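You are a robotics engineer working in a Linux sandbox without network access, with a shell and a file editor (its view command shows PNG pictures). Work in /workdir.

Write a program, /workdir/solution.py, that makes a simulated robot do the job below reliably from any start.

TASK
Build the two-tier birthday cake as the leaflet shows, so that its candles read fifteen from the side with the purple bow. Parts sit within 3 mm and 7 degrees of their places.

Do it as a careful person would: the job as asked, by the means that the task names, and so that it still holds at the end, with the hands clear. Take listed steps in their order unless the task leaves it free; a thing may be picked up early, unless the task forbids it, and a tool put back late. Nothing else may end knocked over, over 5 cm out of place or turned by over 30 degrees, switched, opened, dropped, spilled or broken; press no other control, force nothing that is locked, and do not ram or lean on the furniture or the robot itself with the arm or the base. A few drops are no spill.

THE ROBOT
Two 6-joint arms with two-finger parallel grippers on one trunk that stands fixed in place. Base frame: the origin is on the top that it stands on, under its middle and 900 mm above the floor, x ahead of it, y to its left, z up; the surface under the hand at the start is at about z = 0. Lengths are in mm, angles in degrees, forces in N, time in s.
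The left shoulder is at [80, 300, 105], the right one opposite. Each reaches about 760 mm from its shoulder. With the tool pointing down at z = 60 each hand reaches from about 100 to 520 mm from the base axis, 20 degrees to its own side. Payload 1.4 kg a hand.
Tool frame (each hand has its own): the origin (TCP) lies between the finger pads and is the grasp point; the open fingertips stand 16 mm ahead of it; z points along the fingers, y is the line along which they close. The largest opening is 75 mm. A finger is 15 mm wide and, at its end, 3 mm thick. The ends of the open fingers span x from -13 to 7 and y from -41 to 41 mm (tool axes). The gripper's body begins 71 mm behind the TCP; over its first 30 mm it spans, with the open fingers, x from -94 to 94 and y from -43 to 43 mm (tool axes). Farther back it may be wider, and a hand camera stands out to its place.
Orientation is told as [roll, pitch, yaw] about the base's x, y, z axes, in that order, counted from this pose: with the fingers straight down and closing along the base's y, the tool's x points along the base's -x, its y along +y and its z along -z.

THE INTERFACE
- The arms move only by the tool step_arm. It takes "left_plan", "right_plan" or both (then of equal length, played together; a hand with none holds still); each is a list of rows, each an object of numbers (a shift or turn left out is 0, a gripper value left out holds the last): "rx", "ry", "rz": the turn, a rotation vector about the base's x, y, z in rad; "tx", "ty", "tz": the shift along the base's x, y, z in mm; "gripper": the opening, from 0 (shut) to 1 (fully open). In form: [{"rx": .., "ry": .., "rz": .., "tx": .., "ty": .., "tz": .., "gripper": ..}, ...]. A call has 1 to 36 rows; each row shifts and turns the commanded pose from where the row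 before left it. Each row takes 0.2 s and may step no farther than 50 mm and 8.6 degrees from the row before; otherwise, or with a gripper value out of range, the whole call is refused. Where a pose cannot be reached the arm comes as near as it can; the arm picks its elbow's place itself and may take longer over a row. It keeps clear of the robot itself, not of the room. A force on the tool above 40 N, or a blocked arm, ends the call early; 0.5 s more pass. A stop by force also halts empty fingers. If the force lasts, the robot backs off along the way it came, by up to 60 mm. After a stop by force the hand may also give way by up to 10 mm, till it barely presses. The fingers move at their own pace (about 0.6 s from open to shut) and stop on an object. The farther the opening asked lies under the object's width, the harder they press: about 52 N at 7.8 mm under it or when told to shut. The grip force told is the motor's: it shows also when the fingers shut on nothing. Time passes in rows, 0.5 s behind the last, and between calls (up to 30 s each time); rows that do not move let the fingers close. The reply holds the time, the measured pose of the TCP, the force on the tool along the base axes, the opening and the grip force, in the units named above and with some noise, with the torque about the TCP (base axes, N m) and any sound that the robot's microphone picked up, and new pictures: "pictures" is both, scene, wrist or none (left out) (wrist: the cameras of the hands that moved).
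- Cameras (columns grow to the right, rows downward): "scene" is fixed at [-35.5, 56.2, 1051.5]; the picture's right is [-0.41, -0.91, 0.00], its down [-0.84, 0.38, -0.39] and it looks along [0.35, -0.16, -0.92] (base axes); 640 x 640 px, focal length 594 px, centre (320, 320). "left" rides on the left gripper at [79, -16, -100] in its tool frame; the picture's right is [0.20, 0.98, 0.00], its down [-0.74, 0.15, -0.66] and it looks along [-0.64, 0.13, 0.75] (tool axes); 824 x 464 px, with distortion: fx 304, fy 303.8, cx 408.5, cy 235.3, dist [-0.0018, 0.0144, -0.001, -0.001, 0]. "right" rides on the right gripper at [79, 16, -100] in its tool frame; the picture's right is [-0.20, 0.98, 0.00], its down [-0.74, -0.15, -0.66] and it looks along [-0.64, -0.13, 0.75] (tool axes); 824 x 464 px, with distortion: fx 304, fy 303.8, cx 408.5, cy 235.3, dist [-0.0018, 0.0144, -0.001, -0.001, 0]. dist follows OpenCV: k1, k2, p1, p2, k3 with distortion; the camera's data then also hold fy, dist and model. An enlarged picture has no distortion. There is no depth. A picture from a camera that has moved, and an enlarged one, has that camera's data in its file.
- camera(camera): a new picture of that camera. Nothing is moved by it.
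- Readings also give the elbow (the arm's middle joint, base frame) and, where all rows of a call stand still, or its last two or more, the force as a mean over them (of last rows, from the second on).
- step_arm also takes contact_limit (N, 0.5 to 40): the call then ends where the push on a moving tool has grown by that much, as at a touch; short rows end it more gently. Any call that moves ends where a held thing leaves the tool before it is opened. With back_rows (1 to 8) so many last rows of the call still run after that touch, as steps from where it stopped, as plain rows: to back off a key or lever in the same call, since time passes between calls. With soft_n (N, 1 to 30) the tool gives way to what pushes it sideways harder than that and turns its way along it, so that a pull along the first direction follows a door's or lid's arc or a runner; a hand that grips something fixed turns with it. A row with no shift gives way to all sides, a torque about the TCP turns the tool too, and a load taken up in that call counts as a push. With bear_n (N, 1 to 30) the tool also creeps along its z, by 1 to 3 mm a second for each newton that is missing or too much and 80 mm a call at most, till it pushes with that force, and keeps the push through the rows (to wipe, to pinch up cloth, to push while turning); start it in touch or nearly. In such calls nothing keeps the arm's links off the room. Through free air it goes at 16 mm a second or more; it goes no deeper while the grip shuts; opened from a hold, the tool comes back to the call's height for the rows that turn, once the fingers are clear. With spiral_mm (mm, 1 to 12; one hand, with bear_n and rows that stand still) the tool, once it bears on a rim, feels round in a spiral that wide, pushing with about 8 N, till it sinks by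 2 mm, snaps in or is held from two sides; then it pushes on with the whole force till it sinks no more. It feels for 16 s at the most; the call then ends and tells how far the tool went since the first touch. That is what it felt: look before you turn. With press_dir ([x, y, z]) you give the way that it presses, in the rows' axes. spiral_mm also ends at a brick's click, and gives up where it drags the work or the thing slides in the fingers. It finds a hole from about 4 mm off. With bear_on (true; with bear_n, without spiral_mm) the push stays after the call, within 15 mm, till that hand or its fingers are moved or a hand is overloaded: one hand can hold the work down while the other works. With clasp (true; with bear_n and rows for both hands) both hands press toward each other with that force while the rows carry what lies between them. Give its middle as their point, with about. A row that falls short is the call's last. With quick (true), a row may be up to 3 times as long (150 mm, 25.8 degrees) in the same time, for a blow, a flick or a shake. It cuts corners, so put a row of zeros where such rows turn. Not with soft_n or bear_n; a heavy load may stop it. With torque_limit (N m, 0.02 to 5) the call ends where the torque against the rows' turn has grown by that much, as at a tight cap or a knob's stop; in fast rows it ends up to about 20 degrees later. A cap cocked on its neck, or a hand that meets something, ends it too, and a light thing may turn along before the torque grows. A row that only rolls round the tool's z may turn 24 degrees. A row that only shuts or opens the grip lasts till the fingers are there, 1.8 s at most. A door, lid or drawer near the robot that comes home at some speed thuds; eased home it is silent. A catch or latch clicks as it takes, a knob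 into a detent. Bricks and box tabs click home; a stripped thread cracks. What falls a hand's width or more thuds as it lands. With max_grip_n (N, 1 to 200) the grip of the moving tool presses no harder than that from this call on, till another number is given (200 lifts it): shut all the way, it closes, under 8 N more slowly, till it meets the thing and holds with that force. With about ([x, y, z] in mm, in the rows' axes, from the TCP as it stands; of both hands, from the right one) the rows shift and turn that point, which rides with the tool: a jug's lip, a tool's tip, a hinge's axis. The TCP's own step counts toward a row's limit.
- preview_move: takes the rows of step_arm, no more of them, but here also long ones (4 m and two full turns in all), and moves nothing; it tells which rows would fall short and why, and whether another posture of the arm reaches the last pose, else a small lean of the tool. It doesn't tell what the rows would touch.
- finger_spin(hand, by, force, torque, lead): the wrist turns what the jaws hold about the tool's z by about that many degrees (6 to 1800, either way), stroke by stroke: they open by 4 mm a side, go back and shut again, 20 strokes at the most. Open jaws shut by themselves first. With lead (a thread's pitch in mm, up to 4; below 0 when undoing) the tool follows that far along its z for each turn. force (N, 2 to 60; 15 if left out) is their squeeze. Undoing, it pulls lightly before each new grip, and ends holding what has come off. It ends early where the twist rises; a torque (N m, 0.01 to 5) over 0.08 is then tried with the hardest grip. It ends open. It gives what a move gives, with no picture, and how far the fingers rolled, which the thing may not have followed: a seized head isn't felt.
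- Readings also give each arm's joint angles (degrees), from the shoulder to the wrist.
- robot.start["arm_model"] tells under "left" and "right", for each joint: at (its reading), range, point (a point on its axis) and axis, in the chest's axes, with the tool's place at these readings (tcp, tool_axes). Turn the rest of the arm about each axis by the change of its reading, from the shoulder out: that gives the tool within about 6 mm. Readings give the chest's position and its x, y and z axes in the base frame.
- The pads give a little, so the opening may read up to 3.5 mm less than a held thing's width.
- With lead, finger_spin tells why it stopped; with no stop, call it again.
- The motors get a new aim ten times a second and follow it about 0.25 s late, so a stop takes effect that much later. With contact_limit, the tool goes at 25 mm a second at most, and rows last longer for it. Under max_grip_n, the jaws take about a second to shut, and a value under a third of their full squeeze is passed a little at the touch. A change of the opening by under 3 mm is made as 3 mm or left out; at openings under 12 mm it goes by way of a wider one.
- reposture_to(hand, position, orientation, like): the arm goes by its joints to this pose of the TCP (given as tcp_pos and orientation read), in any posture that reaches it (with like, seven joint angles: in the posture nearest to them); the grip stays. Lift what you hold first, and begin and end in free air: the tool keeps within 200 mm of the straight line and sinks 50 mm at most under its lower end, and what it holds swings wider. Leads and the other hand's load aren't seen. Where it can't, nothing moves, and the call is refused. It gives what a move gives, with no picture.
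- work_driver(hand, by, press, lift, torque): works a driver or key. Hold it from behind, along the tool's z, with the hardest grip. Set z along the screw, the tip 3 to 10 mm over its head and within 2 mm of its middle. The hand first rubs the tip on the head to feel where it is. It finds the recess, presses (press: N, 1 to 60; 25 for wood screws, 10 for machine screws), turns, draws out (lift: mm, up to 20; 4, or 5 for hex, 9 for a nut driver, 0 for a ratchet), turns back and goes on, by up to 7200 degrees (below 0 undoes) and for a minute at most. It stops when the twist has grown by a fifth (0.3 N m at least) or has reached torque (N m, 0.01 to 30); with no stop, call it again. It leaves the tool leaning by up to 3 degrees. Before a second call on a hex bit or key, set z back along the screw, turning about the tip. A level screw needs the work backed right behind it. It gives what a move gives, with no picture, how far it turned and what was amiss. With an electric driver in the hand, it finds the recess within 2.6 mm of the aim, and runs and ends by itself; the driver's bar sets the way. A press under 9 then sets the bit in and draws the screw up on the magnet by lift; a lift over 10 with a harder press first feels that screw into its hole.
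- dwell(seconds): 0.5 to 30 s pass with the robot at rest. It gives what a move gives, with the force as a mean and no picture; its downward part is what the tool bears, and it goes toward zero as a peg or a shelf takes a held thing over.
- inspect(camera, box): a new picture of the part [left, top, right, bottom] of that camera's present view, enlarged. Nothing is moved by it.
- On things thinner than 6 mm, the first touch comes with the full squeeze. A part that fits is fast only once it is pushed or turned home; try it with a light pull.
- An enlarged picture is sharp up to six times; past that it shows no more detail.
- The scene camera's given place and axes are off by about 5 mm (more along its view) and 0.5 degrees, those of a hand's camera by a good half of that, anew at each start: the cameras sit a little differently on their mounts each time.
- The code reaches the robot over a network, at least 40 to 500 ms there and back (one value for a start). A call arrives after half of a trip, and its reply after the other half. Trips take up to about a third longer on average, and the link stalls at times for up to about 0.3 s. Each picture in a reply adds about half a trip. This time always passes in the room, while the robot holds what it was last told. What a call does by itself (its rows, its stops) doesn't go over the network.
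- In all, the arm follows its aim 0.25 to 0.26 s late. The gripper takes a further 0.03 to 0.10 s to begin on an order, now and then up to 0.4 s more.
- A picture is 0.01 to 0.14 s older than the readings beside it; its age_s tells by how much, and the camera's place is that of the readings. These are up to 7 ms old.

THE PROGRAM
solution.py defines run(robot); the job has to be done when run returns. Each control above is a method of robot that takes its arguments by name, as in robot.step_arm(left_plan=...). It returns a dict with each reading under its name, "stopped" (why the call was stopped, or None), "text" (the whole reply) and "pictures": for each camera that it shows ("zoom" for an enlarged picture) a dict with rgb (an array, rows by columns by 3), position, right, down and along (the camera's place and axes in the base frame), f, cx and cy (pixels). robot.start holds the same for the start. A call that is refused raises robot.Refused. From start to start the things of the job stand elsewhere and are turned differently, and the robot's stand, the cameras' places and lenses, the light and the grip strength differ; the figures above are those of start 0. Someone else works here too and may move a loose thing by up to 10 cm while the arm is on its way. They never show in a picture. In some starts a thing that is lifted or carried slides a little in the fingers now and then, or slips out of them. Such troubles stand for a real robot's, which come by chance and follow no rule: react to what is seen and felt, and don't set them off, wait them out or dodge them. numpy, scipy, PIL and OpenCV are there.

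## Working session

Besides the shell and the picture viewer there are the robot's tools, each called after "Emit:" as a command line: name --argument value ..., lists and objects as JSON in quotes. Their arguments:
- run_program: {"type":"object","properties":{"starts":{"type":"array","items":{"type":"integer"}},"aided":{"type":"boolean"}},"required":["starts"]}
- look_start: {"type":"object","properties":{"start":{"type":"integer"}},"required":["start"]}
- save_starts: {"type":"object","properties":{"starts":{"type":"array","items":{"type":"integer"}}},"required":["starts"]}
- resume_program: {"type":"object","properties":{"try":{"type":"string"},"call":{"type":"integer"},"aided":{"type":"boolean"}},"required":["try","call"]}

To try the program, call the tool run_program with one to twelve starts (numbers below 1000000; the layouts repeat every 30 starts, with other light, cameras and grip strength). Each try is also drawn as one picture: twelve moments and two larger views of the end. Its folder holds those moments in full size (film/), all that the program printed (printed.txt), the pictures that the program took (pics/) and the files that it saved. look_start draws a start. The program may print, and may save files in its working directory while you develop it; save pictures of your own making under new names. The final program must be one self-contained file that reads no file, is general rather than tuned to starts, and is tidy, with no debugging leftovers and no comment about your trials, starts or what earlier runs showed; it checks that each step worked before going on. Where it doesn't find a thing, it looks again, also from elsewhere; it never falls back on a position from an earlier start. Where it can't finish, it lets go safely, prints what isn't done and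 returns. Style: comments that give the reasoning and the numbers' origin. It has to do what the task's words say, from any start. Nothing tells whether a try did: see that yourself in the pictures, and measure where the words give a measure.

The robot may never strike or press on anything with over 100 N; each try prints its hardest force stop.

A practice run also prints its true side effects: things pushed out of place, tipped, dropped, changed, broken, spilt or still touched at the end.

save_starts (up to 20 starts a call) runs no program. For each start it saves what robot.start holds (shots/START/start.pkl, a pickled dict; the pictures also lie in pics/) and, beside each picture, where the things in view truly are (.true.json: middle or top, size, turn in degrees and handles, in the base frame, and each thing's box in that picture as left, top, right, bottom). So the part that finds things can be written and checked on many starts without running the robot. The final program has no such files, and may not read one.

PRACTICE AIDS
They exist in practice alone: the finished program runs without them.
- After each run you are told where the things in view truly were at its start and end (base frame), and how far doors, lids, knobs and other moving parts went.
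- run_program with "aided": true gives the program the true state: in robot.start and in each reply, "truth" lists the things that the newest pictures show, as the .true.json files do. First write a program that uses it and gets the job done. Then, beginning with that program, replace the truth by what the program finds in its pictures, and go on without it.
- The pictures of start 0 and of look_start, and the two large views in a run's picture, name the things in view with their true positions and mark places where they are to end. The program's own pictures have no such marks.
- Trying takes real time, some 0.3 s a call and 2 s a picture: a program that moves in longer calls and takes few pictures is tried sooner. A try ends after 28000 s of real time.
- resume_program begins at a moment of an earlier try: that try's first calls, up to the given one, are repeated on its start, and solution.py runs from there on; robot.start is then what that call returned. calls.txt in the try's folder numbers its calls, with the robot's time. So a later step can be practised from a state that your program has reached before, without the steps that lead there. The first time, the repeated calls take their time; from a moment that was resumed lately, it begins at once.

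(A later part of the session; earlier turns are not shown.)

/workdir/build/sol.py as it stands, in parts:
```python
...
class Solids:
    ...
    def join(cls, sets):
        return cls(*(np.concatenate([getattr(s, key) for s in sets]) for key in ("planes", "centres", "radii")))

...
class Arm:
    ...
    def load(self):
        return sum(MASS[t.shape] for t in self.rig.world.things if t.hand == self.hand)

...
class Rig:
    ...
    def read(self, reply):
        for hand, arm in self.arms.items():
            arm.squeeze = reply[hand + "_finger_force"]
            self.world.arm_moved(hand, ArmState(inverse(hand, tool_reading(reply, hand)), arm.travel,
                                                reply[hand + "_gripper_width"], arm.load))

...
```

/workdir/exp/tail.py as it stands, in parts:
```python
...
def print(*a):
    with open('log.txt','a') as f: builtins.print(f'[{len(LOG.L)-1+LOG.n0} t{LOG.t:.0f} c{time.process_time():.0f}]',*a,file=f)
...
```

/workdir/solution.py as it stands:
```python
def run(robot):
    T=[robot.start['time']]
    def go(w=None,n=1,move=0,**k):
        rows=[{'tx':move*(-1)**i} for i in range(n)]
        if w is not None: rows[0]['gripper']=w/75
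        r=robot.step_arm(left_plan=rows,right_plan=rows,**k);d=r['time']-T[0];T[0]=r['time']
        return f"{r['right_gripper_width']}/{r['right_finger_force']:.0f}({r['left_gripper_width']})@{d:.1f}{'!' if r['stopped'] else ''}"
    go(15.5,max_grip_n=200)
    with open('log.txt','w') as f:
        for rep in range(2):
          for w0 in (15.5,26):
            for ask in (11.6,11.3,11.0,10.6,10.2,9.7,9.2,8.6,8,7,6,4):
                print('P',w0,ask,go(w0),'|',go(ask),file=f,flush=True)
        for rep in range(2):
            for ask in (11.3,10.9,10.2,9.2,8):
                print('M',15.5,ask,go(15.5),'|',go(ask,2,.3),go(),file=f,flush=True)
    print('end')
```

```bash
cd /workdir && cat > exp/z2.py <<'E'
def run(robot):
    T=[robot.start['time']]
    def go(w=None,n=1,move=0,h='right',**k):
        rows=[{'tx':move*(-1)**i} for i in range(n)]
        if w is not None: rows[0]['gripper']=w/75
        r=robot.step_arm(**{h+'_plan':rows},**k);d=r['time']-T[0];T[0]=r['time']
        return f"{r[h+'_gripper_width']}/{r[h+'_finger_force']:.0f}@{d:.1f}{'!'+r['stopped'][:25] if r['stopped'] else ''}"
    with open('log.txt','w') as f:
        def P(*a): print(*a,file=f,flush=True)
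        for lim in (3,6,12):
            P('F',lim,go(75,h='left',max_grip_n=200),'|',go(0,1,.4,'left',max_grip_n=lim),*[go(None,1,.4*(-1)**(i+1),'left') for i in range(5)])
        for rep in range(2):
            for lim in (1,2,3,4,5,7,8.5,10,14,18,30):
                for ask in (0,9):
                    P('L',lim,ask,go(16+2*rep,max_grip_n=200),'|',go(ask,max_grip_n=lim),go())
        go(15.5,max_grip_n=200)
        for w0 in (15.2,15.5,15.8):
            for ask in (11.4,11.2,11.1,11.0,10.9):
                P('P',w0,ask,go(w0),'|',go(ask),go())
        for ask in (5,3,2,0): P('Q',15.5,ask,go(15.5),'|',go(ask),go())
    print('end')
E
cp exp/z2.py solution.py
```

```text
(no output)
```

Emit:
resume_program --try "028_start190" --call 41 --aided true

```text
start 190: the program ran to its end; ended at 326 s after 211 calls; force stops 0; side effects: cake candle five is still touched; picture: runs/030_start190/film.png
truly, at the start (base frame, mm): large pink cake middle [283.0, -143.0, 40.0], turned -91.0 degrees; white cake pillar middle [322.0, 282.0, 57.0], turned -163.0 degrees; white cake pillar middle [426.0, 272.0, 21.0], turned 6.0 degrees; white cake pillar middle [284.0, 265.0, 20.0], turned -46.0 degrees; white cake pillar middle [388.0, 78.0, 57.0], turned -44.0 degrees; red rose pick middle [571.0, 302.0, 11.0], turned 61.0 degrees; red rose pick middle [317.0, 210.0, 34.0], turned 175.0 degrees; yellow rose pick middle [439.0, 315.0, 15.0], turned -160.0 degrees; small pink cake middle [335.0, -439.0, 73.0], turned -90.0 degrees; purple one candle middle [190.0, -373.0, 44.0], turned -90.0 degrees; purple five candle middle [190.0, -448.0, 44.0], turned -90.0 degrees; gold crown topper middle [163.0, -526.0, 45.0], turned -157.0 degrees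; water bottle cap middle [381.0, 315.0, 7.0], turned -87.0 degrees; leaflet middle [548.0, -220.0, 133.0], turned -90.0 degrees; dark trimmings board middle [418.0, 155.0, 22.0], turned -90.0 degrees; dark tier board middle [290.0, -458.0, 15.0], turned -90.0 degrees
truly, at the end (base frame, mm): large pink cake middle [283.0, -143.0, 40.0], turned -91.0 degrees; white cake pillar middle [322.0, 282.0, 57.0], turned -163.0 degrees; white cake pillar middle [426.0, 272.0, 21.0], turned 6.0 degrees; white cake pillar middle [284.0, 265.0, 20.0], turned -46.0 degrees; white cake pillar middle [388.0, 78.0, 57.0], turned -44.0 degrees; red rose pick middle [571.0, 302.0, 11.0], turned 61.0 degrees; yellow rose pick middle [439.0, 315.0, 15.0], turned -160.0 degrees; small pink cake middle [335.0, -439.0, 73.0], turned -90.0 degrees; purple one candle middle [190.0, -373.0, 44.0], turned -90.0 degrees; purple five candle middle [189.0, -448.0, 44.0], turned -91.0 degrees; gold crown topper middle [163.0, -526.0, 45.0], turned -157.0 degrees; dark tier board middle [289.0, -458.0, 15.0], turned -90.0 degrees; wooden cone board middle [468.0, -445.0, -170.0], turned -90.0 degrees; leaflet middle [548.0, -220.0, 133.0], turned -90.0 degrees
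end
```

```bash
cd /workdir; sort -s -k1,1 -k2,2n -k3,3nr runs/030*/log.txt
```

```text
F 3 74.7/0@1.2 | 0.0/14@5.5 0.0/14@0.8 0.0/14@0.8 0.0/14@0.7 0.0/15@0.8 0.0/14@0.8
F 6 75.0/0@1.2 | 0.0/11@5.3 0.0/12@0.8 0.0/12@0.8 0.0/12@0.8 0.0/11@0.7 0.0/12@0.8
F 12 75.0/0@1.2 | 0.4/0@5.2 0.4/0@0.7 0.4/0@0.8 0.4/0@0.8 0.4/0@0.9 0.4/0@0.8
L 1 9 16.5/0@0.8 | 11.8/6@1.5 11.8/6@0.8
L 1 9 17.9/0@0.8 | 11.8/5@1.1 11.8/5@0.8
L 1 0 16.1/0@0.8 | 11.6/19@1.2 11.6/18@0.7
L 1 0 18.4/0@1.0 | 12.0/3@1.1 12.0/3@0.8
L 2 9 15.6/0@0.8 | 12.0/3@1.0 12.0/2@0.7
L 2 9 17.9/0@1.0 | 11.8/6@1.2 11.8/6@0.8
L 2 0 15.8/0@1.0 | 11.6/21@1.1 11.6/21@0.8
L 2 0 17.9/0@1.0 | 11.8/6@1.2 11.8/6@0.7
L 3 9 15.6/0@0.9 | 12.0/3@0.8 12.0/3@0.8
L 3 9 17.9/0@0.9 | 11.8/6@1.2 11.8/6@0.8
L 3 0 16.0/0@1.0 | 11.6/20@1.2 11.6/20@0.8
L 3 0 17.9/0@0.9 | 11.8/6@1.2 11.8/6@0.8
L 4 9 15.6/0@0.8 | 11.8/7@1.4 11.8/6@0.8
L 4 9 17.9/0@0.8 | 11.8/6@1.2 11.8/5@0.8
L 4 0 16.0/0@0.9 | 11.6/21@1.2 11.6/21@0.8
L 4 0 17.9/0@1.2 | 11.8/6@1.1 11.8/6@0.8
L 5 9 15.6/0@1.0 | 11.6/20@1.2 11.6/21@0.8
L 5 9 17.9/0@0.9 | 11.8/6@1.2 11.8/6@0.8
L 5 0 15.8/0@1.0 | 11.6/20@1.2 11.6/21@0.7
L 5 0 17.9/0@0.9 | 11.8/6@1.2 11.8/6@0.8
L 7 9 16.5/0@0.8 | 11.8/7@0.9 11.8/7@0.8
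L 7 9 17.9/0@1.0 | 11.6/21@0.9 11.6/20@0.8
L 7 0 15.6/0@0.9 | 11.6/21@1.2 11.6/21@0.8
L 7 0 17.9/0@1.0 | 11.8/6@1.1 11.8/5@0.8
L 8.5 9 15.6/0@0.8 | 11.6/22@1.2 11.6/21@0.7
L 8.5 9 18.4/0@1.0 | 11.6/21@1.4 11.6/21@0.8
L 8.5 0 15.8/0@1.0 | 11.6/21@1.1 11.6/20@0.8
L 8.5 0 18.4/0@0.8 | 11.6/21@1.4 11.6/21@0.7
L 10 9 15.8/0@0.9 | 11.6/21@0.8 11.6/21@0.8
L 10 9 18.4/0@1.0 | 11.6/21@1.3 11.6/21@0.8
L 10 0 16.5/0@1.0 | 11.8/12@1.7 11.8/12@0.8
L 10 0 18.4/0@0.9 | 11.6/21@1.4 11.6/22@0.8
L 14 9 16.3/0@0.8 | 11.6/22@0.9 11.4/22@0.8
L 14 9 17.7/0@0.8 | 11.6/21@1.4 11.6/21@0.7
L 14 0 16.5/0@0.9 | 11.4/24@1.2 11.4/24@0.8
L 14 0 18.4/0@0.8 | 11.6/14@1.1 11.6/14@0.8
L 18 9 16.3/0@0.8 | 11.4/23@1.2 11.4/23@0.8
L 18 9 17.7/0@0.9 | 11.6/21@1.2 11.6/21@0.8
L 18 0 16.3/0@1.0 | 11.4/24@1.2 11.4/24@0.7
L 18 0 18.4/0@1.0 | 11.6/16@1.2 11.6/16@0.8
L 30 9 16.3/0@0.9 | 11.4/25@1.0 11.4/26@0.8
L 30 9 18.4/0@0.8 | 11.4/25@0.9 11.4/25@0.8
L 30 0 16.3/0@0.9 | 11.4/26@1.0 11.4/26@0.8
L 30 0 18.4/0@0.9 | 11.4/26@1.2 11.4/26@0.8
P 15.2 11.4 15.4/0@0.8 | 11.0/58@1.2!stopped in row 1 (right h 11.0/59@0.8
P 15.2 11.2 15.0/0@1.0 | 12.0/5@1.2 12.0/5@0.8
P 15.2 11.1 14.8/0@1.3 | 11.8/6@0.8 11.8/6@0.7
P 15.2 11.0 14.8/0@1.3 | 11.8/6@0.8 11.8/6@0.7
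P 15.2 10.9 14.8/0@1.3 | 11.6/23@0.8 11.4/23@0.7
P 15.5 11.4 15.4/0@1.0 | 11.2/58@0.8 11.0/59@0.4!stopped in row 1 (right h
P 15.5 11.2 15.0/0@1.0 | 12.0/4@0.8 12.0/5@0.8
P 15.5 11.1 16.0/0@1.2 | 11.8/6@0.8 11.8/6@0.8
P 15.5 11.0 15.8/0@1.2 | 11.8/6@1.0 11.8/6@0.8
P 15.5 10.9 15.8/0@1.3 | 11.4/23@1.1 11.4/23@0.8
P 15.8 11.4 15.4/0@0.8 | 11.0/58@0.8 11.0/58@0.4!stopped in row 1 (right h
P 15.8 11.2 16.0/0@0.9 | 12.0/5@1.0 12.0/5@0.8
P 15.8 11.1 16.0/0@1.3 | 11.8/6@0.9 11.8/6@0.8
P 15.8 11.0 15.8/0@0.8 | 11.8/6@0.9 11.8/5@0.8
P 15.8 10.9 15.8/0@0.8 | 11.6/23@0.8 11.4/23@0.7
Q 15.5 5 15.4/0@1.0 | 11.2/37@1.0 11.2/37@0.8
Q 15.5 3 15.2/0@0.9 | 11.0/51@0.8 11.0/51@0.8
Q 15.5 2 15.0/0@1.2 | 11.0/53@1.0 11.0/52@0.8
Q 15.5 0 15.0/0@1.0 | 11.0/59@0.9 11.0/59@0.8
```

```bash
cd /workdir && for d in runs/021_*; do echo $d; grep SHUT $d/log.txt | cut -c1-190 | head -10; done 2>&1 | head -70
```

```text
runs/021_start120
[35 t85 c4] SHUT  |15.5,200 16.0/0.1 |10.9,200 10.3/51.8 11.1/0.1 !
[49 t101 c4] SHUT  |15.5,200 15.1/0.1 |10.9,200 11.1/0.0 11.1/0.0 11.1/0.2 |0,1 8.8/3.0 8.8/2.8 8.8/2.6 |,4 9.0/2.9 9.0/3.3 |,9.5 8.5/7.3 8.2/6.4 8.2/6.8
[63 t117 c4] SHUT  |15.5,200 15.2/0.1 |10.9,200 11.2/0.1 11.2/0.0 11.2/0.0 |0,1 8.8/2.0 8.8/2.0 8.8/2.2 |,4 8.8/2.2 8.8/2.2 |,9.5 8.5/7.9 8.2/7.2 8.2/6.8
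[77 t133 c4] SHUT  |15.5,200 15.1/0.1 |10.9,200 11.1/0.1 11.1/0.0 11.1/0.1 |0,1 8.7/2.5 8.7/2.7 8.8/2.8 |,4 8.8/2.7 8.8/2.5 |,9.5 8.3/8.6 8.1/6.5 8.1/6.5
runs/021_start121
[40 t84 c5] SHUT  |14.4,200 13.9/0.0 |8.5,1.5 11.0/4.0 11.3/3.3 11.3/3.6 11.3/3.7 |,4.5 11.3/3.5 11.3/3.7 |,9.5 10.7/7.1 10.4/5.9 10.4/5.8
[52 t96 c5] SHUT  |14.4,200 14.5/0.1 |8.5,1.5 11.0/2.0 11.0/2.0 11.0/1.3 11.0/2.0 |,4.5 11.0/1.6 11.0/1.7 |,9.5 10.4/7.8 10.1/5.7 9.9/5.2
[64 t107 c5] SHUT  |14.4,200 13.9/0.2 |8.5,1.5 11.6/2.9 11.6/3.4 11.6/3.4 11.6/4.0 |,4.5 11.6/3.4 11.6/3.4 |,9.5 10.7/16.9 9.6/6.7 9.6/6.4
[76 t119 c5] SHUT  |14.4,200 14.8/0.0 |8.5,1.5 10.7/17.0 10.1/3.9 10.1/3.7 10.1/3.4 |,4.5 10.1/3.9 10.1/3.8 |,9.5 9.6/7.6 9.6/7.6 9.6/6.7
[88 t131 c5] SHUT  |14.4,200 14.5/0.0 |8.5,1.5 11.3/4.5 11.0/3.1 11.0/2.1 11.0/2.5 |,4.5 10.4/3.0 10.4/2.8 |,9.5 9.9/7.4 9.6/7.0 9.6/6.0
[102 t145 c5] SHUT  |14.4,200 14.8/0.0 |8.5,1.5 11.3/3.7 11.6/3.8 11.3/3.4 11.6/4.0 |,4.5 11.6/4.2 11.6/4.8 |,9.5 10.4/16.8 9.0/4.7 9.3/5.3
[111 t154 c5] SHUT  |14.4,200 14.2/0.0 |8.5,1.5 11.0/3.7 10.7/3.0 10.7/1.7 10.4/1.5 |,4.5 8.7/18.4 9.6/0.0 !
[123 t165 c5] SHUT  |14.4,200 14.8/0.1 |8.5,1.5 9.6/36.7 9.6/3.0 9.6/3.4 9.6/3.7 |,4.5 9.6/2.3 9.6/2.6 |,9.5 9.3/3.6 9.3/4.1 9.3/3.4
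[130 t173 c5] SHUT  |14.4,200 14.2/0.1 |8.5,1.5 10.4/1.2 10.4/1.1 9.3/21.7 9.6/5.5 !
[135 t178 c5] SHUT  |14.4,200 14.5/0.1 |8.5,1.5 9.3/22.0 9.0/6.7 !
runs/021_start123
[33 t76 c5] SHUT  |15.5,200 16.0/0.1 |10.5,200 10.9/21.8 9.0/41.8 !
[45 t91 c5] SHUT  |15.5,200 16.0/0.1 |10.5,200 10.9/1.3 10.9/1.0 10.9/0.3 10.9/0.6 |8.5,1 10.9/0.3 10.9/0.4 10.9/0.5 |,4 9.4/21.4 12.1/0.0 !
[53 t99 c5] SHUT  |15.5,200 15.2/0.1 |10.5,200 10.1/0.4 10.1/0.3 10.1/0.2 10.1/0.4 |8.5,1 9.8/0.1 !
[61 t107 c5] SHUT  |15.5,200 15.2/0.0 |10.5,200 10.1/0.4 10.1/0.0 10.1/0.0 10.1/0.3 |8.5,1 9.0/0.0 !
[69 t115 c5] SHUT  |15.5,200 15.2/0.1 |10.5,200 10.1/0.0 10.1/0.2 10.1/0.0 10.1/0.1 |8.5,1 9.4/2.3 !
[80 t125 c5] SHUT  |15.5,200 15.2/0.1 |10.5,200 10.1/0.0 10.1/0.0 10.1/0.0 10.1/0.1 |8.5,1 8.6/24.7 9.4/1.1 !
[88 t133 c5] SHUT  |15.5,200 15.2/0.0 |10.5,200 10.1/0.0 10.1/0.1 10.1/0.1 10.1/0.0 |8.5,1 9.0/0.6 !
[97 t141 c5] SHUT  |15.5,200 16.0/0.1 |10.5,200 10.9/0.1 10.9/0.2 10.9/0.0 10.9/0.1 |8.5,1 9.0/19.0 9.4/0.1 !
[105 t149 c5] SHUT  |15.5,200 15.2/0.0 |10.5,200 10.1/0.9 10.1/0.1 10.1/0.1 10.1/0.1 |8.5,1 9.0/0.6 !
[114 t157 c5] SHUT  |15.5,200 15.2/0.1 |10.5,200 10.1/0.4 10.1/0.9 10.1/0.1 10.1/0.3 |8.5,1 8.6/25.0 9.4/2.2 !
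runs/021_start124
[32 t76 c5] SHUT  |15.5,200 16.0/0.2 |10.9,200 8.9/47.6 !
[47 t89 c5] SHUT  |15.5,200 15.6/0.0 |10.9,200 10.4/0.1 10.4/0.0 10.4/0.0 |0,1 8.9/20.9 7.4/4.1 7.8/5.3 |,4 7.8/5.7 7.8/5.7 |,9.5 7.8/5.8 7.8/6.3 7.8/6.4
runs/021_start125
[40 t85 c5] SHUT  |14.4,200 14.2/0.1 |8.5,1.5 10.4/4.1 10.4/3.4 10.4/4.3 10.4/3.6 |,4.5 10.4/4.8 10.4/4.7 |,9.5 9.7/7.2 9.7/6.7 9.7/6.1
[52 t97 c5] SHUT  |14.4,200 14.6/0.1 |8.5,1.5 11.6/4.8 11.2/3.3 11.2/3.3 11.2/3.7 |,4.5 11.2/4.3 11.2/3.2 |,9.5 10.4/7.0 10.3/4.8 10.3/5.3
[64 t109 c5] SHUT  |14.4,200 14.1/0.0 |8.5,1.5 11.8/3.1 11.6/1.9 11.4/1.9 11.6/2.5 |,4.5 11.0/3.1 11.0/2.0 |,9.5 10.3/6.5 10.1/6.0 9.9/4.8
[76 t120 c5] SHUT  |14.4,200 13.9/0.0 |8.5,1.5 11.0/33.8 11.0/4.1 11.0/3.7 11.0/3.2 |,4.5 11.0/3.8 11.0/4.2 |,9.5 10.4/7.9 10.1/5.4 10.1/5.1
[88 t131 c5] SHUT  |14.4,200 14.1/0.1 |8.5,1.5 11.6/2.8 11.2/2.1 11.2/1.3 11.2/1.4 |,4.5 10.1/20.0 9.1/4.1 |,9.5 9.1/4.6 9.3/5.3 9.3/4.3
[102 t145 c5] SHUT  |14.4,200 14.2/0.0 |8.5,1.5 10.1/19.5 9.3/4.5 9.5/4.3 9.5/4.8 |,4.5 9.5/5.2 9.5/4.9 |,9.5 9.5/5.5 9.5/5.3 9.5/5.3
[114 t157 c5] SHUT  |14.4,200 14.4/0.0 |8.5,1.5 11.0/2.9 11.0/3.2 11.0/4.0 11.0/3.2 |,4.5 11.0/3.4 11.2/3.6 |,9.5 9.1/16.5 9.1/4.5 9.1/4.5
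[123 t165 c5] SHUT  |14.4,200 14.2/0.1 |8.5,1.5 11.0/3.7 10.8/2.8 10.6/2.0 10.6/1.8 |,4.5 9.1/22.4 9.3/2.9 !
[130 t173 c5] SHUT  |14.4,200 14.4/0.2 |8.5,1.5 10.6/1.3 10.6/0.9 9.1/21.0 9.7/0.0 !
[135 t178 c5] SHUT  |14.4,200 14.4/0.1 |8.5,1.5 9.1/20.4 9.9/0.1 !
runs/021_start126
[42 t91 c5] SHUT  |14.4,200 14.8/0.1 |10.6,1.5 11.5/4.6 11.5/4.6 11.5/3.7 |0,1.5 11.5/4.7 11.5/3.7 11.5/3.5 |,4.5 11.5/3.5 11.5/3.4 |,9.5 9.7/39.9 9.4/7.9 9.4/7.8
[57 t107 c5] SHUT  |14.4,200 14.4/0.1 |10.6,1.5 10.8/28.6 11.2/2.9 11.2/1.3 |0,1.5 10.8/1.9 10.8/1.6 10.8/1.3 |,4.5 9.4/17.4 9.0/5.7 |,9.5 9.0/6.0 9.0/7.0 9.0/5.8
[62 t113 c5] SHUT  |14.4,200 14.0/0.1 |10.6,1.5 9.0/37.9 !
[68 t119 c5] SHUT  |14.4,200 14.4/0.3 |10.6,1.5 10.8/2.2 10.8/1.4 10.8/0.7 !
[82 t134 c5] SHUT  |14.4,200 14.8/0.1 |10.6,1.5 10.8/0.9 10.8/0.9 10.8/0.3 |0,1.5 9.4/19.9 7.9/4.9 8.3/6.3 |,4.5 8.3/5.8 8.3/5.6 |,9.5 8.3/5.6 8.3/6.0 8.3/6.0
runs/021_start127
[43 t88 c4] SHUT  |15.5,200 15.5/0.0 |10.5,200 11.5/6.0 11.2/4.2 11.2/4.7 11.2/4.2 |8.5,1 11.2/3.6 11.2/4.3 11.2/4.2 |,4 11.2/3.9 11.2/3.8 |,9.5 10.4/7.4 10.1/5.4 10.1/5.4
[51 t97 c5] SHUT  |15.5,200 15.1/0.0 |10.5,200 11.5/7.3 11.2/4.9 10.8/3.9 10.4/2.8 !
[56 t104 c5] SHUT  |15.5,200 15.5/0.1 |10.5,200 11.5/4.6 10.8/0.0 !
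[65 t113 c5] SHUT  |15.5,200 15.8/0.0 |10.5,200 10.8/0.5 10.8/0.2 10.8/0.2 10.8/0.0 |8.5,1 8.6/17.9 9.4/7.4 !
[79 t128 c5] SHUT  |15.5,200 15.1/0.0 |10.5,200 10.4/1.2 10.4/1.1 10.4/0.9 10.4/0.7 |8.5,1 10.1/2.6 9.7/2.5 9.7/2.0 |,4 9.7/1.2 9.7/2.2 |,9.5 9.0/7.4 6.8/56.9 !
runs/021_start130
[32 t76 c4] SHUT  |14.4,200 14.6/0.0 |10.6,1.5 11.4/4.1 !
[38 t82 c5] SHUT  |14.4,200 14.2/0.0 |10.6,1.5 11.2/34.8 8.6/58.1 !
[52 t95 c5] SHUT  |14.4,200 14.2/0.1 |10.6,1.5 10.2/0.0 10.2/0.0 10.2/0.0 |0,1.5 8.6/24.4 7.5/18.2 7.0/5.5 |,4.5 7.0/5.7 7.2/6.9 |,9.5 7.2/6.5 7.2/6.2 7.2/6.4
```

```bash
cd /workdir && python3 - <<'E'
import pickle
for s in (120,121,123,124,125,126,127):
    L=pickle.load(open(f'runs/021_start{s}/log.pkl','rb'))
    i=next(i for i,(n,k,r) in enumerate(L) if 'max_grip_n' in k)
    print(s,i-1,L[i-1][0],L[i-1][2].get('time'),L[i-1][2].get('right_tcp_pos'),L[i-1][2].get('right_orientation'))
E
cat > exp/z3.py <<'E'
import os,random
PROT=[[(13,200,0),(8.3,200,3)],[(15.5,200,0),(8.3,200,3)],[(24,200,0),(8.3,200,3)],[(13,200,0),(8.3,7.9,3)]]
def run(robot):
    c=int(open('/workdir/tmp/cnt').read());open('/workdir/tmp/cnt','w').write(str(c+1))
    T=[robot.start['time']];least=[99]
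    def go(w=None,n=1,**k):
        rows=[{'tx':0} for i in range(n)]
        if w is not None: rows[0]['gripper']=w/75
        r=robot.step_arm(right_plan=rows,**k);d=r['time']-T[0];T[0]=r['time'];least[0]=min(least[0],r['right_gripper_width'])
        return f"{r['right_gripper_width']}/{r['right_finger_force']:.0f}"+(f'@{d:.1f}' if w is not None and w<12 else '')+('!' if r['stopped'] else '')
    with open('/workdir/tmp/z.log','a') as f:
        print(os.getcwd().split('/')[-1],PROT[c%len(PROT)],file=f)
        for rep in range(4):
            t=''
            for ask,lim,n in PROT[c%len(PROT)]: t+=' | '+' '.join([go(ask,max_grip_n=lim)]+[go() for _ in range(n)])
            print('   ',t,file=f,flush=True);go(24,8,max_grip_n=200)
            if least[0]<8.2: break
E
cp exp/z3.py solution.py; echo 0 > tmp/cnt; rm -f tmp/z.log
```

```text
120 32 step_arm 81.8 [337.9, -385.2, 108.3] [2.6, -29.4, -58.0]
121 30 step_arm 74.7 [316.9, -247.4, 114.6] [3.7, -31.2, -51.2]
123 30 step_arm 73.9 [332.9, -317.0, 108.3] [1.2, -28.0, -51.6]
124 30 step_arm 73.5 [307.9, -434.7, 113.5] [-0.1, -31.1, -50.2]
125 30 step_arm 75.8 [323.2, -455.3, 107.0] [-2.1, -27.3, -50.7]
126 30 step_arm 78.8 [337.3, -427.5, 120.2] [4.2, -33.0, -52.0]
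127 30 step_arm 76.4 [312.2, -432.0, 117.0] [5.1, -32.2, -55.6]
```

Emit:
resume_program --try "021_start125" --call 30 --aided true

```text
start 125: the program ran to its end; ended at 91 s after 12 calls; force stops 0; side effects: cake top tier broken; picture: runs/031_start125/film.png
truly, at the start (base frame, mm): large pink cake middle [293.0, -148.0, 40.0], turned -171.0 degrees; white cake pillar middle [536.0, 62.0, 57.0], turned 28.0 degrees; white cake pillar middle [521.0, 260.0, 57.0], turned 57.0 degrees; white cake pillar middle [558.0, 155.0, 20.0], turned -75.0 degrees; white cake pillar middle [409.0, 189.0, 33.0], turned -93.0 degrees; red rose pick middle [315.0, 292.0, 17.0], turned -162.0 degrees; red rose pick middle [431.0, -8.0, 22.0], turned 18.0 degrees; yellow rose pick middle [262.0, 41.0, 22.0], turned 24.0 degrees; yellow rose pick middle [199.0, 197.0, 15.0], turned -11.0 degrees; small pink cake middle [325.0, -463.0, 73.0], turned -95.0 degrees; purple five candle middle [180.0, -460.0, 44.0], turned -95.0 degrees; gold crown topper middle [303.0, -581.0, 45.0], turned 60.0 degrees; water bottle cap middle [382.0, 312.0, 7.0], turned -90.0 degrees; leaflet middle [547.0, -210.0, 133.0], turned -89.0 degrees; dark trimmings board middle [418.0, 155.0, 22.0], turned -90.0 degrees; dark tier board middle [279.0, -479.0, 15.0], turned -95.0 degrees
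truly, at the end (base frame, mm): large pink cake middle [293.0, -148.0, 40.0], turned -171.0 degrees; white cake pillar middle [536.0, 62.0, 57.0], turned 28.0 degrees; white cake pillar middle [521.0, 260.0, 57.0], turned 57.0 degrees; white cake pillar middle [558.0, 155.0, 20.0], turned -75.0 degrees; white cake pillar middle [409.0, 189.0, 33.0], turned -93.0 degrees; red rose pick middle [315.0, 292.0, 17.0], turned -162.0 degrees; red rose pick middle [431.0, -8.0, 22.0], turned 18.0 degrees; yellow rose pick middle [262.0, 41.0, 22.0], turned 24.0 degrees; yellow rose pick middle [199.0, 197.0, 15.0], turned -11.0 degrees; small pink cake middle [325.0, -463.0, 73.0], turned -95.0 degrees; purple one candle middle [186.0, -386.0, 44.0], turned -95.0 degrees; purple five candle middle [180.0, -460.0, 44.0], turned -95.0 degrees; gold crown topper middle [303.0, -581.0, 45.0], turned 60.0 degrees; dark tier board middle [279.0, -479.0, 15.0], turned -95.0 degrees; purple mug middle [597.0, -619.0, 46.0], turned 2.0 degrees; leaflet middle [547.0, -210.0, 133.0], turned -89.0 degrees
```

Emit:
resume_program --try "021_start125" --call 30 --aided true

```text
start 125: the program ran to its end; ended at 104 s after 24 calls; force stops 0; side effects: cake top tier broken; picture: runs/032_start125/film.png
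truly, at the start (base frame, mm): large pink cake middle [293.0, -148.0, 40.0], turned -171.0 degrees; white cake pillar middle [536.0, 62.0, 57.0], turned 28.0 degrees; white cake pillar middle [521.0, 260.0, 57.0], turned 57.0 degrees; white cake pillar middle [558.0, 155.0, 20.0], turned -75.0 degrees; white cake pillar middle [409.0, 189.0, 33.0], turned -93.0 degrees; red rose pick middle [315.0, 292.0, 17.0], turned -162.0 degrees; red rose pick middle [431.0, -8.0, 22.0], turned 18.0 degrees; yellow rose pick middle [262.0, 41.0, 22.0], turned 24.0 degrees; yellow rose pick middle [199.0, 197.0, 15.0], turned -11.0 degrees; small pink cake middle [325.0, -463.0, 73.0], turned -95.0 degrees; purple five candle middle [180.0, -460.0, 44.0], turned -95.0 degrees; gold crown topper middle [303.0, -581.0, 45.0], turned 60.0 degrees; water bottle cap middle [382.0, 312.0, 7.0], turned -90.0 degrees; leaflet middle [547.0, -210.0, 133.0], turned -89.0 degrees; dark trimmings board middle [418.0, 155.0, 22.0], turned -90.0 degrees; dark tier board middle [279.0, -479.0, 15.0], turned -95.0 degrees
truly, at the end (base frame, mm): large pink cake middle [293.0, -148.0, 40.0], turned -171.0 degrees; white cake pillar middle [536.0, 62.0, 57.0], turned 28.0 degrees; white cake pillar middle [521.0, 260.0, 57.0], turned 57.0 degrees; white cake pillar middle [558.0, 155.0, 20.0], turned -75.0 degrees; white cake pillar middle [409.0, 189.0, 33.0], turned -93.0 degrees; red rose pick middle [315.0, 292.0, 17.0], turned -162.0 degrees; red rose pick middle [431.0, -8.0, 22.0], turned 18.0 degrees; yellow rose pick middle [262.0, 41.0, 22.0], turned 24.0 degrees; yellow rose pick middle [199.0, 197.0, 15.0], turned -11.0 degrees; small pink cake middle [325.0, -463.0, 73.0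], turned -95.0 degrees; purple one candle middle [186.0, -386.0, 44.0], turned -95.0 degrees; purple five candle middle [180.0, -461.0, 44.0], turned -95.0 degrees; gold crown topper middle [303.0, -581.0, 45.0], turned 60.0 degrees; dark tier board middle [279.0, -479.0, 15.0], turned -95.0 degrees; purple mug middle [597.0, -619.0, 46.0], turned 2.0 degrees; leaflet middle [547.0, -210.0, 133.0], turned -89.0 degrees
```

Emit:
resume_program --try "021_start125" --call 30 --aided true

```text
start 125: the program ran to its end; ended at 103 s after 24 calls; force stops 0; side effects: cake top tier broken; picture: runs/033_start125/film.png
truly, at the start (base frame, mm): large pink cake middle [293.0, -148.0, 40.0], turned -171.0 degrees; white cake pillar middle [536.0, 62.0, 57.0], turned 28.0 degrees; white cake pillar middle [521.0, 260.0, 57.0], turned 57.0 degrees; white cake pillar middle [558.0, 155.0, 20.0], turned -75.0 degrees; white cake pillar middle [409.0, 189.0, 33.0], turned -93.0 degrees; red rose pick middle [315.0, 292.0, 17.0], turned -162.0 degrees; red rose pick middle [431.0, -8.0, 22.0], turned 18.0 degrees; yellow rose pick middle [262.0, 41.0, 22.0], turned 24.0 degrees; yellow rose pick middle [199.0, 197.0, 15.0], turned -11.0 degrees; small pink cake middle [325.0, -463.0, 73.0], turned -95.0 degrees; purple five candle middle [180.0, -460.0, 44.0], turned -95.0 degrees; gold crown topper middle [303.0, -581.0, 45.0], turned 60.0 degrees; water bottle cap middle [382.0, 312.0, 7.0], turned -90.0 degrees; leaflet middle [547.0, -210.0, 133.0], turned -89.0 degrees; dark trimmings board middle [418.0, 155.0, 22.0], turned -90.0 degrees; dark tier board middle [279.0, -479.0, 15.0], turned -95.0 degrees
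truly, at the end (base frame, mm): large pink cake middle [293.0, -148.0, 40.0], turned -171.0 degrees; white cake pillar middle [536.0, 62.0, 57.0], turned 28.0 degrees; white cake pillar middle [521.0, 260.0, 57.0], turned 57.0 degrees; white cake pillar middle [558.0, 155.0, 20.0], turned -75.0 degrees; white cake pillar middle [409.0, 189.0, 33.0], turned -93.0 degrees; red rose pick middle [315.0, 292.0, 17.0], turned -162.0 degrees; red rose pick middle [431.0, -8.0, 22.0], turned 18.0 degrees; yellow rose pick middle [262.0, 41.0, 22.0], turned 24.0 degrees; yellow rose pick middle [199.0, 197.0, 15.0], turned -11.0 degrees; small pink cake middle [325.0, -463.0, 73.0], turned -95.0 degrees; purple one candle middle [186.0, -386.0, 44.0], turned -95.0 degrees; purple five candle middle [180.0, -461.0, 44.0], turned -95.0 degrees; gold crown topper middle [303.0, -581.0, 45.0], turned 60.0 degrees; dark tier board middle [279.0, -479.0, 15.0], turned -95.0 degrees; purple mug middle [597.0, -619.0, 46.0], turned 2.0 degrees; leaflet middle [547.0, -210.0, 133.0], turned -89.0 degrees
```

Emit:
resume_program --try "021_start125" --call 30 --aided true

```text
start 125: the program ran to its end; ended at 105 s after 24 calls; force stops 0; side effects: cake top tier broken; picture: runs/034_start125/film.png
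truly, at the start (base frame, mm): large pink cake middle [293.0, -148.0, 40.0], turned -171.0 degrees; white cake pillar middle [536.0, 62.0, 57.0], turned 28.0 degrees; white cake pillar middle [521.0, 260.0, 57.0], turned 57.0 degrees; white cake pillar middle [558.0, 155.0, 20.0], turned -75.0 degrees; white cake pillar middle [409.0, 189.0, 33.0], turned -93.0 degrees; red rose pick middle [315.0, 292.0, 17.0], turned -162.0 degrees; red rose pick middle [431.0, -8.0, 22.0], turned 18.0 degrees; yellow rose pick middle [262.0, 41.0, 22.0], turned 24.0 degrees; yellow rose pick middle [199.0, 197.0, 15.0], turned -11.0 degrees; small pink cake middle [325.0, -463.0, 73.0], turned -95.0 degrees; purple five candle middle [180.0, -460.0, 44.0], turned -95.0 degrees; gold crown topper middle [303.0, -581.0, 45.0], turned 60.0 degrees; water bottle cap middle [382.0, 312.0, 7.0], turned -90.0 degrees; leaflet middle [547.0, -210.0, 133.0], turned -89.0 degrees; dark trimmings board middle [418.0, 155.0, 22.0], turned -90.0 degrees; dark tier board middle [279.0, -479.0, 15.0], turned -95.0 degrees
truly, at the end (base frame, mm): large pink cake middle [293.0, -148.0, 40.0], turned -171.0 degrees; white cake pillar middle [536.0, 62.0, 57.0], turned 28.0 degrees; white cake pillar middle [521.0, 260.0, 57.0], turned 57.0 degrees; white cake pillar middle [558.0, 155.0, 20.0], turned -75.0 degrees; white cake pillar middle [409.0, 189.0, 33.0], turned -93.0 degrees; red rose pick middle [315.0, 292.0, 17.0], turned -162.0 degrees; red rose pick middle [431.0, -8.0, 22.0], turned 18.0 degrees; yellow rose pick middle [262.0, 41.0, 22.0], turned 24.0 degrees; yellow rose pick middle [199.0, 197.0, 15.0], turned -11.0 degrees; small pink cake middle [325.0, -463.0, 73.0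], turned -95.0 degrees; purple one candle middle [186.0, -386.0, 44.0], turned -95.0 degrees; purple five candle middle [180.0, -461.0, 44.0], turned -95.0 degrees; gold crown topper middle [303.0, -581.0, 45.0], turned 60.0 degrees; dark tier board middle [279.0, -479.0, 15.0], turned -95.0 degrees; purple mug middle [597.0, -619.0, 46.0], turned 2.0 degrees; leaflet middle [547.0, -210.0, 133.0], turned -89.0 degrees
```

```bash
cd /workdir; cat tmp/z.log
```

```text
031_start125 [(13, 200, 0), (8.3, 200, 3)]
     | 13.1/0 | 10.8/22@0.8 9.3/8 9.1/8 9.1/7
     | 13.1/0 | 10.4/25@0.8 9.1/18 5.5/55! 8.0/0
032_start125 [(15.5, 200, 0), (8.3, 200, 3)]
     | 15.2/0 | 10.3/19@0.8 9.1/9 9.1/7 9.1/8
     | 15.0/0 | 9.9/23@1.1 8.7/17 12.3/0! 12.3/0!
     | 15.4/0 | 8.4/26@1.2 9.3/3! 8.7/3! 8.7/3
     | 15.8/0 | 9.3/10@1.1 8.9/7 8.7/6 8.6/5
033_start125 [(24, 200, 0), (8.3, 200, 3)]
     | 23.2/0 | 10.6/20@1.0 9.1/8 9.1/8 9.1/8
     | 23.9/0 | 10.1/25@1.0 8.7/18 9.1/8! 9.1/8
     | 23.9/0 | 9.9/10@1.0 9.3/7 9.1/6 8.9/5
     | 23.9/0 | 9.9/10@1.0 9.3/8 8.9/6 8.9/6
034_start125 [(13, 200, 0), (8.3, 7.9, 3)]
     | 13.1/0 | 10.3/4@1.5 10.3/4 10.3/5 10.3/5
     | 13.5/0 | 11.4/6@1.1 9.9/19 9.3/5 9.3/5
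     | 13.5/0 | 10.4/10@1.0 10.1/7 9.7/6 9.7/5
     | 12.5/0 | 10.6/8@1.0 10.3/6 8.7/26 9.1/2!
```

```bash
cd /workdir && cat > tmp/gs5.py <<'E'
import sys;sys.path.insert(0,'/workdir')
import pickle,glob,numpy as np
out=[]
for run in sorted(glob.glob('/workdir/runs/0*')):
    name=run.split('/')[-1]
    if int(name[:3]) not in (14,15,16,17,19,20,21,26,27): continue
    try: L=pickle.load(open(run+'/log.pkl','rb'))
    except Exception as e: continue
    lim=200;w=75;seq=None;t=0
    base=np.percentile([b[2]['time']-a[2]['time'] for a,b in zip(L,L[1:]) if b[0]=='step_arm' and 'time' in a[2] and len(b[1].get('right_plan',b[1].get('left_plan')))==1 and 'pictures' not in b[1]] or [0],20)
    for i,x in enumerate(L):
        n,k,r=x
        if not isinstance(r,dict) or 'right_gripper_width' not in r: continue
        if n=='step_arm' and 'right_plan' in k:
            lim=k.get('max_grip_n',lim)
            g=[round(x['gripper']*75,1) for x in k['right_plan'] if 'gripper' in x]
        else: g=[]
        p=r['right_tcp_pos']
        if seq is None and g and g[-1]<11.5 and 85<p[2]<135 and 280<p[0]<370 and p[1]<-200 and 11.5<w<30:
            seq=[f'{w:4.1f} {name[:3]}_{name[9:]:>3} a{g[-1]:4.1f} L{lim:<3} rows{len(k["right_plan"])} +{r["time"]-t-base:.1f}s'];n_=0
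        elif seq and (g and g[-1]>12 or len(seq)>7): break
        if seq: seq.append(('L' if len(seq)>1 and 'max_grip_n' in k else '')+f"{r['right_gripper_width']}/{r['right_finger_force']:.0f}{'!' if r['stopped'] else ''}")
        w=r['right_gripper_width'];t=r['time']
    if seq and 'L200' not in seq[0]: out.append(' '.join(seq))
print('\n'.join(sorted(out)))
E
python3 tmp/gs5.py
```

```text
13.9 021_121 a 8.5 L1.5 rows1 +0.8s 11.0/4 11.3/3 11.3/4 11.3/4 L11.3/4 11.3/4 L10.7/7
14.2 021_125 a 8.5 L1.5 rows1 +0.7s 10.4/4 10.4/3 10.4/4 10.4/4 L10.4/5 10.4/5 L9.7/7
14.3 017_ 95 a 8.7 L7   rows2 +0.4s 11.2/4 15.4/0 L9.0/0!
14.5 019_106 a 8.7 L6   rows2 +0.5s 11.6/5 9.9/19 7.3/52!
14.6 021_130 a10.6 L1.5 rows1 +0.8s 11.4/4!
14.6 027_209 a 8.5 L6   rows1 +0.3s 11.7/6
14.8 017_ 88 a 8.7 L7   rows2 +0.5s 11.3/4 9.8/4 L9.8/5 9.8/6 9.8/5 9.8/5 9.8/5
14.8 021_126 a10.6 L1.5 rows1 +0.0s 11.5/5 11.5/5 11.5/4 L11.5/5 11.5/4 11.5/4 L11.5/4
14.8 026_ 35 a 8.5 L5   rows2 +0.6s 11.5/4 9.4/5 L9.4/6 9.4/5 9.4/4 9.4/4 9.4/4
15.0 017_ 89 a 8.7 L7   rows2 +1.2s 9.9/8 9.5/6 L9.5/6 9.5/6 9.5/6 9.5/6 9.5/6
15.0 019_102 a 8.7 L6   rows2 +0.4s 10.5/16 10.1/5 10.1/5 10.1/4 L9.4/7 9.4/6 9.4/7
15.0 019_107 a 8.7 L7   rows2 +1.2s 10.4/7 10.1/6 9.9/5 9.9/5 L9.9/4 9.9/4 9.9/4
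15.1 016_ 72 a 8.9 L7   rows2 +1.2s 10.1/5 9.9/6 9.9/5 9.9/4 L9.9/4 9.9/6 9.9/5
15.2 015_ 66 a 9.0 L6   rows2 +1.2s 10.1/4 10.1/4 10.1/4 10.1/5 10.1/4 10.1/5 10.1/4
15.2 015_ 70 a 9.0 L6   rows2 +1.1s 9.8/3 10.1/4 10.1/4 10.1/4 10.1/4 10.1/4 10.1/4
15.2 016_ 66 a 8.5 L7.9 rows2 +1.0s 10.9/5 10.5/4 10.5/4 10.5/4 10.1/4 10.1/6 9.8/4
15.2 019_ 97 a 8.7 L6   rows2 +1.2s 10.1/4 10.1/4 10.1/4 10.3/4 L9.7/8 9.7/8 9.5/7
15.2 019_103 a 8.7 L7   rows2 +1.2s 10.1/4 10.1/4 10.1/3 10.1/4 L9.7/9 9.4/8 9.4/8
15.3 016_ 78 a 8.5 L7.9 rows2 +1.2s 9.9/8 9.7/7 9.7/6 9.7/6 9.7/6 9.7/6 9.7/6
15.3 016_ 80 a 8.9 L7   rows2 +0.1s 10.8/19 10.2/4 10.2/4 10.2/5 L9.6/8 9.6/8 9.6/7
15.3 017_ 94 a 8.7 L7   rows2 +0.4s 10.5/37 10.3/3 L9.9/8 9.7/7 9.7/7 9.7/7 9.7/7
15.5 015_ 60 a 0.0 L5   rows2 +1.2s 10.2/2 10.2/4 10.2/3 10.2/4 10.2/4 10.2/4 10.2/3
15.5 015_ 74 a 9.0 L6   rows2 +1.2s 10.4/4 10.5/4 10.5/5 10.4/4 10.5/5 10.4/4 10.4/3
15.5 016_ 73 a 8.5 L7   rows2 +1.1s 10.1/3 10.1/4 10.1/4 10.1/4 L10.4/5 10.4/5 10.4/5
15.5 019_ 96 a 8.7 L4   rows2 +1.3s 10.1/4 10.1/3 10.1/4 10.4/5 L9.7/8 9.7/6 9.7/7
15.5 019_101 a 8.7 L6   rows2 +1.1s 10.5/2 10.5/3 10.5/3 10.5/3 L10.0/9 9.9/7 9.7/7
15.5 020_117 a 8.5 L5   rows2 +1.2s 10.4/4 10.4/4 10.4/4 10.4/4 L10.1/8 9.7/7 9.7/7
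15.5 027_184 a 8.5 L6   rows1 +0.2s 11.2/17
15.5 027_185 a 8.5 L6   rows1 +1.1s 8.8/28
15.6 016_ 77 a 8.5 L7   rows2 +1.1s 10.5/6 10.2/5 10.2/6 10.2/5 L10.2/5 10.2/5 10.2/4
15.6 017_ 85 a 8.7 L7   rows2 +0.2s 10.8/28 10.3/3 L9.8/9 9.6/8 9.6/6 9.6/6 9.6/7
15.6 019_104 a 8.7 L4   rows2 +1.1s 10.5/4 10.8/6 10.8/5 10.5/4 L9.9/6 9.9/6 9.6/6
15.7 015_ 68 a 0.0 L5   rows2 +1.1s 10.3/4 10.3/4 10.3/4 10.3/4 10.3/5 10.3/4 10.1/3
15.7 020_115 a 8.5 L5   rows2 +0.5s 8.6/23 11.3/0!
15.7 020_119 a 8.5 L5   rows2 +0.9s 10.5/4 10.5/4 10.5/4 10.8/4 L10.1/8 9.8/7 9.8/6
15.7 027_187 a 8.5 L6   rows1 +0.9s 9.2/3 9.4/5 9.5/5 9.5/5 L9.4/10 9.2/9 9.0/9
15.8 016_ 75 a 8.3 L6   rows2 +1.1s 10.6/3 10.6/4 10.6/4 10.6/3 L10.6/4 10.6/4 10.6/4
15.8 016_ 83 a 8.3 L6   rows2 +1.1s 10.3/4 10.3/5 10.5/5 10.5/6 L10.5/5 10.5/6 10.5/5
15.8 019_ 99 a 8.7 L7   rows2 +1.1s 10.1/2 10.1/2 10.1/4 10.1/3 L9.6/9 9.6/8 9.6/8
15.8 020_111 a 8.5 L5   rows2 +1.1s 10.5/6 10.4/5 10.4/4 10.4/5 L9.9/8 9.9/8 9.9/7
15.9 016_ 76 a 8.9 L7   rows2 +0.2s 10.9/16 10.7/4 10.7/4 10.7/5 L9.6/11 9.6/5 9.6/6
15.9 016_ 82 a 8.5 L7.9 rows2 +0.4s 11.1/8 10.8/6 10.5/5 9.3/22 9.3/0! 9.3/0
15.9 019_100 a 8.7 L4   rows2 +1.2s 10.1/4 10.3/4 10.4/5 10.4/5 L10.4/5 10.4/5 10.5/5
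15.9 020_114 a 0.0 L5   rows2 +0.7s 11.2/7 10.8/5 10.7/4 10.7/3 L8.8/19 8.1/48 7.4/8
16.0 015_ 64 a 0.0 L5   rows2 +1.0s 10.7/4 10.9/5 10.9/4 10.9/4 11.1/6 10.9/5 10.5/3
16.0 016_ 79 a 8.3 L6   rows2 +1.0s 10.6/3 10.6/3 10.6/4 10.6/4 L10.6/4 10.6/4 10.6/4
16.0 020_109 a 8.5 L5   rows2 +0.9s 10.8/4 11.0/4 11.0/4 11.0/4 L10.1/6 10.1/6 9.9/6
16.0 020_113 a 8.5 L5   rows2 +1.0s 10.5/3 10.5/3 10.5/2 10.5/3 L9.9/8 9.7/8 9.7/6
16.0 020_116 a 0.0 L5   rows2 +1.2s 10.4/3 10.4/3 10.4/2 10.4/3 L9.9/7 9.5/8 9.5/7
16.0 020_118 a 0.0 L5   rows2 +1.1s 8.8/26 8.0/22 7.2/19 7.2/17 6.8/6 6.8/6
16.0 027_195 a 8.5 L6   rows1 +0.8s 10.6/4 10.4/4 10.4/4 10.6/5 L10.8/6 11.0/6
16.0 027_198 a 8.5 L6   rows1 +0.8s 10.7/4 10.4/3 10.4/3 10.4/3 L10.0/9 9.8/7 9.8/6
16.1 019_ 98 a 8.7 L6   rows2 +1.0s 10.5/4 10.8/4 10.8/4 10.8/5 L9.9/6 9.9/6 9.9/6
16.2 017_ 87 a 8.7 L7   rows2 +0.9s 10.8/5 10.3/4 L10.0/9 9.7/7 9.7/6 9.7/6 9.7/6
16.2 020_110 a 0.0 L5   rows2 +1.2s 11.1/4 11.1/5 11.1/4 11.1/4 L10.0/6 9.9/6 9.9/5
16.4 019_105 a 8.7 L6   rows2 +1.0s 10.8/2 10.8/3 10.8/2 10.8/2 L10.4/9 10.0/7 9.6/6
16.4 027_197 a 8.5 L6   rows1 +0.7s 11.3/4
16.4 027_200 a 8.5 L6   rows1 +0.7s 10.3/4 10.3/5 10.4/5 10.4/5 L10.4/5 10.4/5 10.4/4
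16.5 020_108 a 0.0 L5   rows2 +0.7s 11.5/4 11.2/4 11.2/4 11.2/4 L10.5/7 10.2/5 10.0/8
16.6 020_112 a 0.0 L5   rows2 +1.1s 11.2/4 11.2/4 11.2/3 11.2/3 L10.4/6 9.8/9 9.7/7
16.8 027_183 a 8.5 L6   rows1 +0.5s 11.2/9
16.9 026_ 30 a 8.5 L5   rows2 +0.6s 11.2/6 10.7/3 L9.1/21 9.4/33 9.6/4! 9.4/3! 9.1/0
17.4 017_ 90 a 8.7 L7   rows2 +0.8s 10.1/38 9.9/4 L9.7/9 9.5/8 9.5/8 9.5/7 9.5/7
25.8 014_ 53 a 8.0 L9.5 rows6 +3.4s 9.2/23 8.3/0!
25.9 015_ 67 a 0.0 L4   rows2 +1.8s 10.8/3 10.8/3 10.8/3 10.8/3 10.8/3 10.8/3 10.8/3
26.2 015_ 63 a 0.0 L4   rows2 +1.8s 10.9/2 10.9/2 10.9/2 10.9/2 10.9/2 10.9/2 11.2/3
26.3 015_ 71 a 0.0 L4   rows2 +1.3s 11.2/6 10.9/4 10.9/4 10.9/4 10.9/3 10.9/4 10.3/4
26.4 014_ 56 a 7.5 L7.8 rows6 +2.7s 9.4/5 9.4/6 9.4/5 9.4/6 9.4/6 9.4/5 9.4/6
26.4 014_ 58 a 7.0 L9.5 rows6 +2.8s 10.1/7 9.9/6 9.9/5 9.9/5 9.9/6 9.9/5 9.9/6
26.4 014_ 59 a 0.0 L7.8 rows6 +2.9s 10.1/20 9.4/5 9.6/6 9.6/5 9.6/6 9.6/6 9.6/6
```

```bash
cd /workdir && python3 - <<'E'
import pickle,glob,collections,re
C=collections.Counter()
for f in glob.glob('runs/02[0-8]*/log.pkl'):
    for n,k,r in pickle.load(open(f,'rb')):
        if isinstance(r,dict) and r.get('stopped'): C[re.sub(r'[\d.]+','N',r['stopped'])]+=1
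for k,v in C.most_common(): print(v,k)
E
ls runs/031_start125; tail -5 runs/031_start125/calls.txt
```

```text
267 stopped in row N (right hand): the held thing left the tool; the commanded pose is now the measured one
4 stopped in row N (left hand): the held thing left the tool; the commanded pose is now the measured one
1 stopped in row N (right hand): the arm was blocked; the commanded pose is now the measured one
calls.txt
film
film.png
printed.txt
solution.py
38 84.8 s step_arm
39 85.6 s step_arm
40 87.1 s step_arm
41 88.4 s step_arm
42 90.8 s step_arm
```

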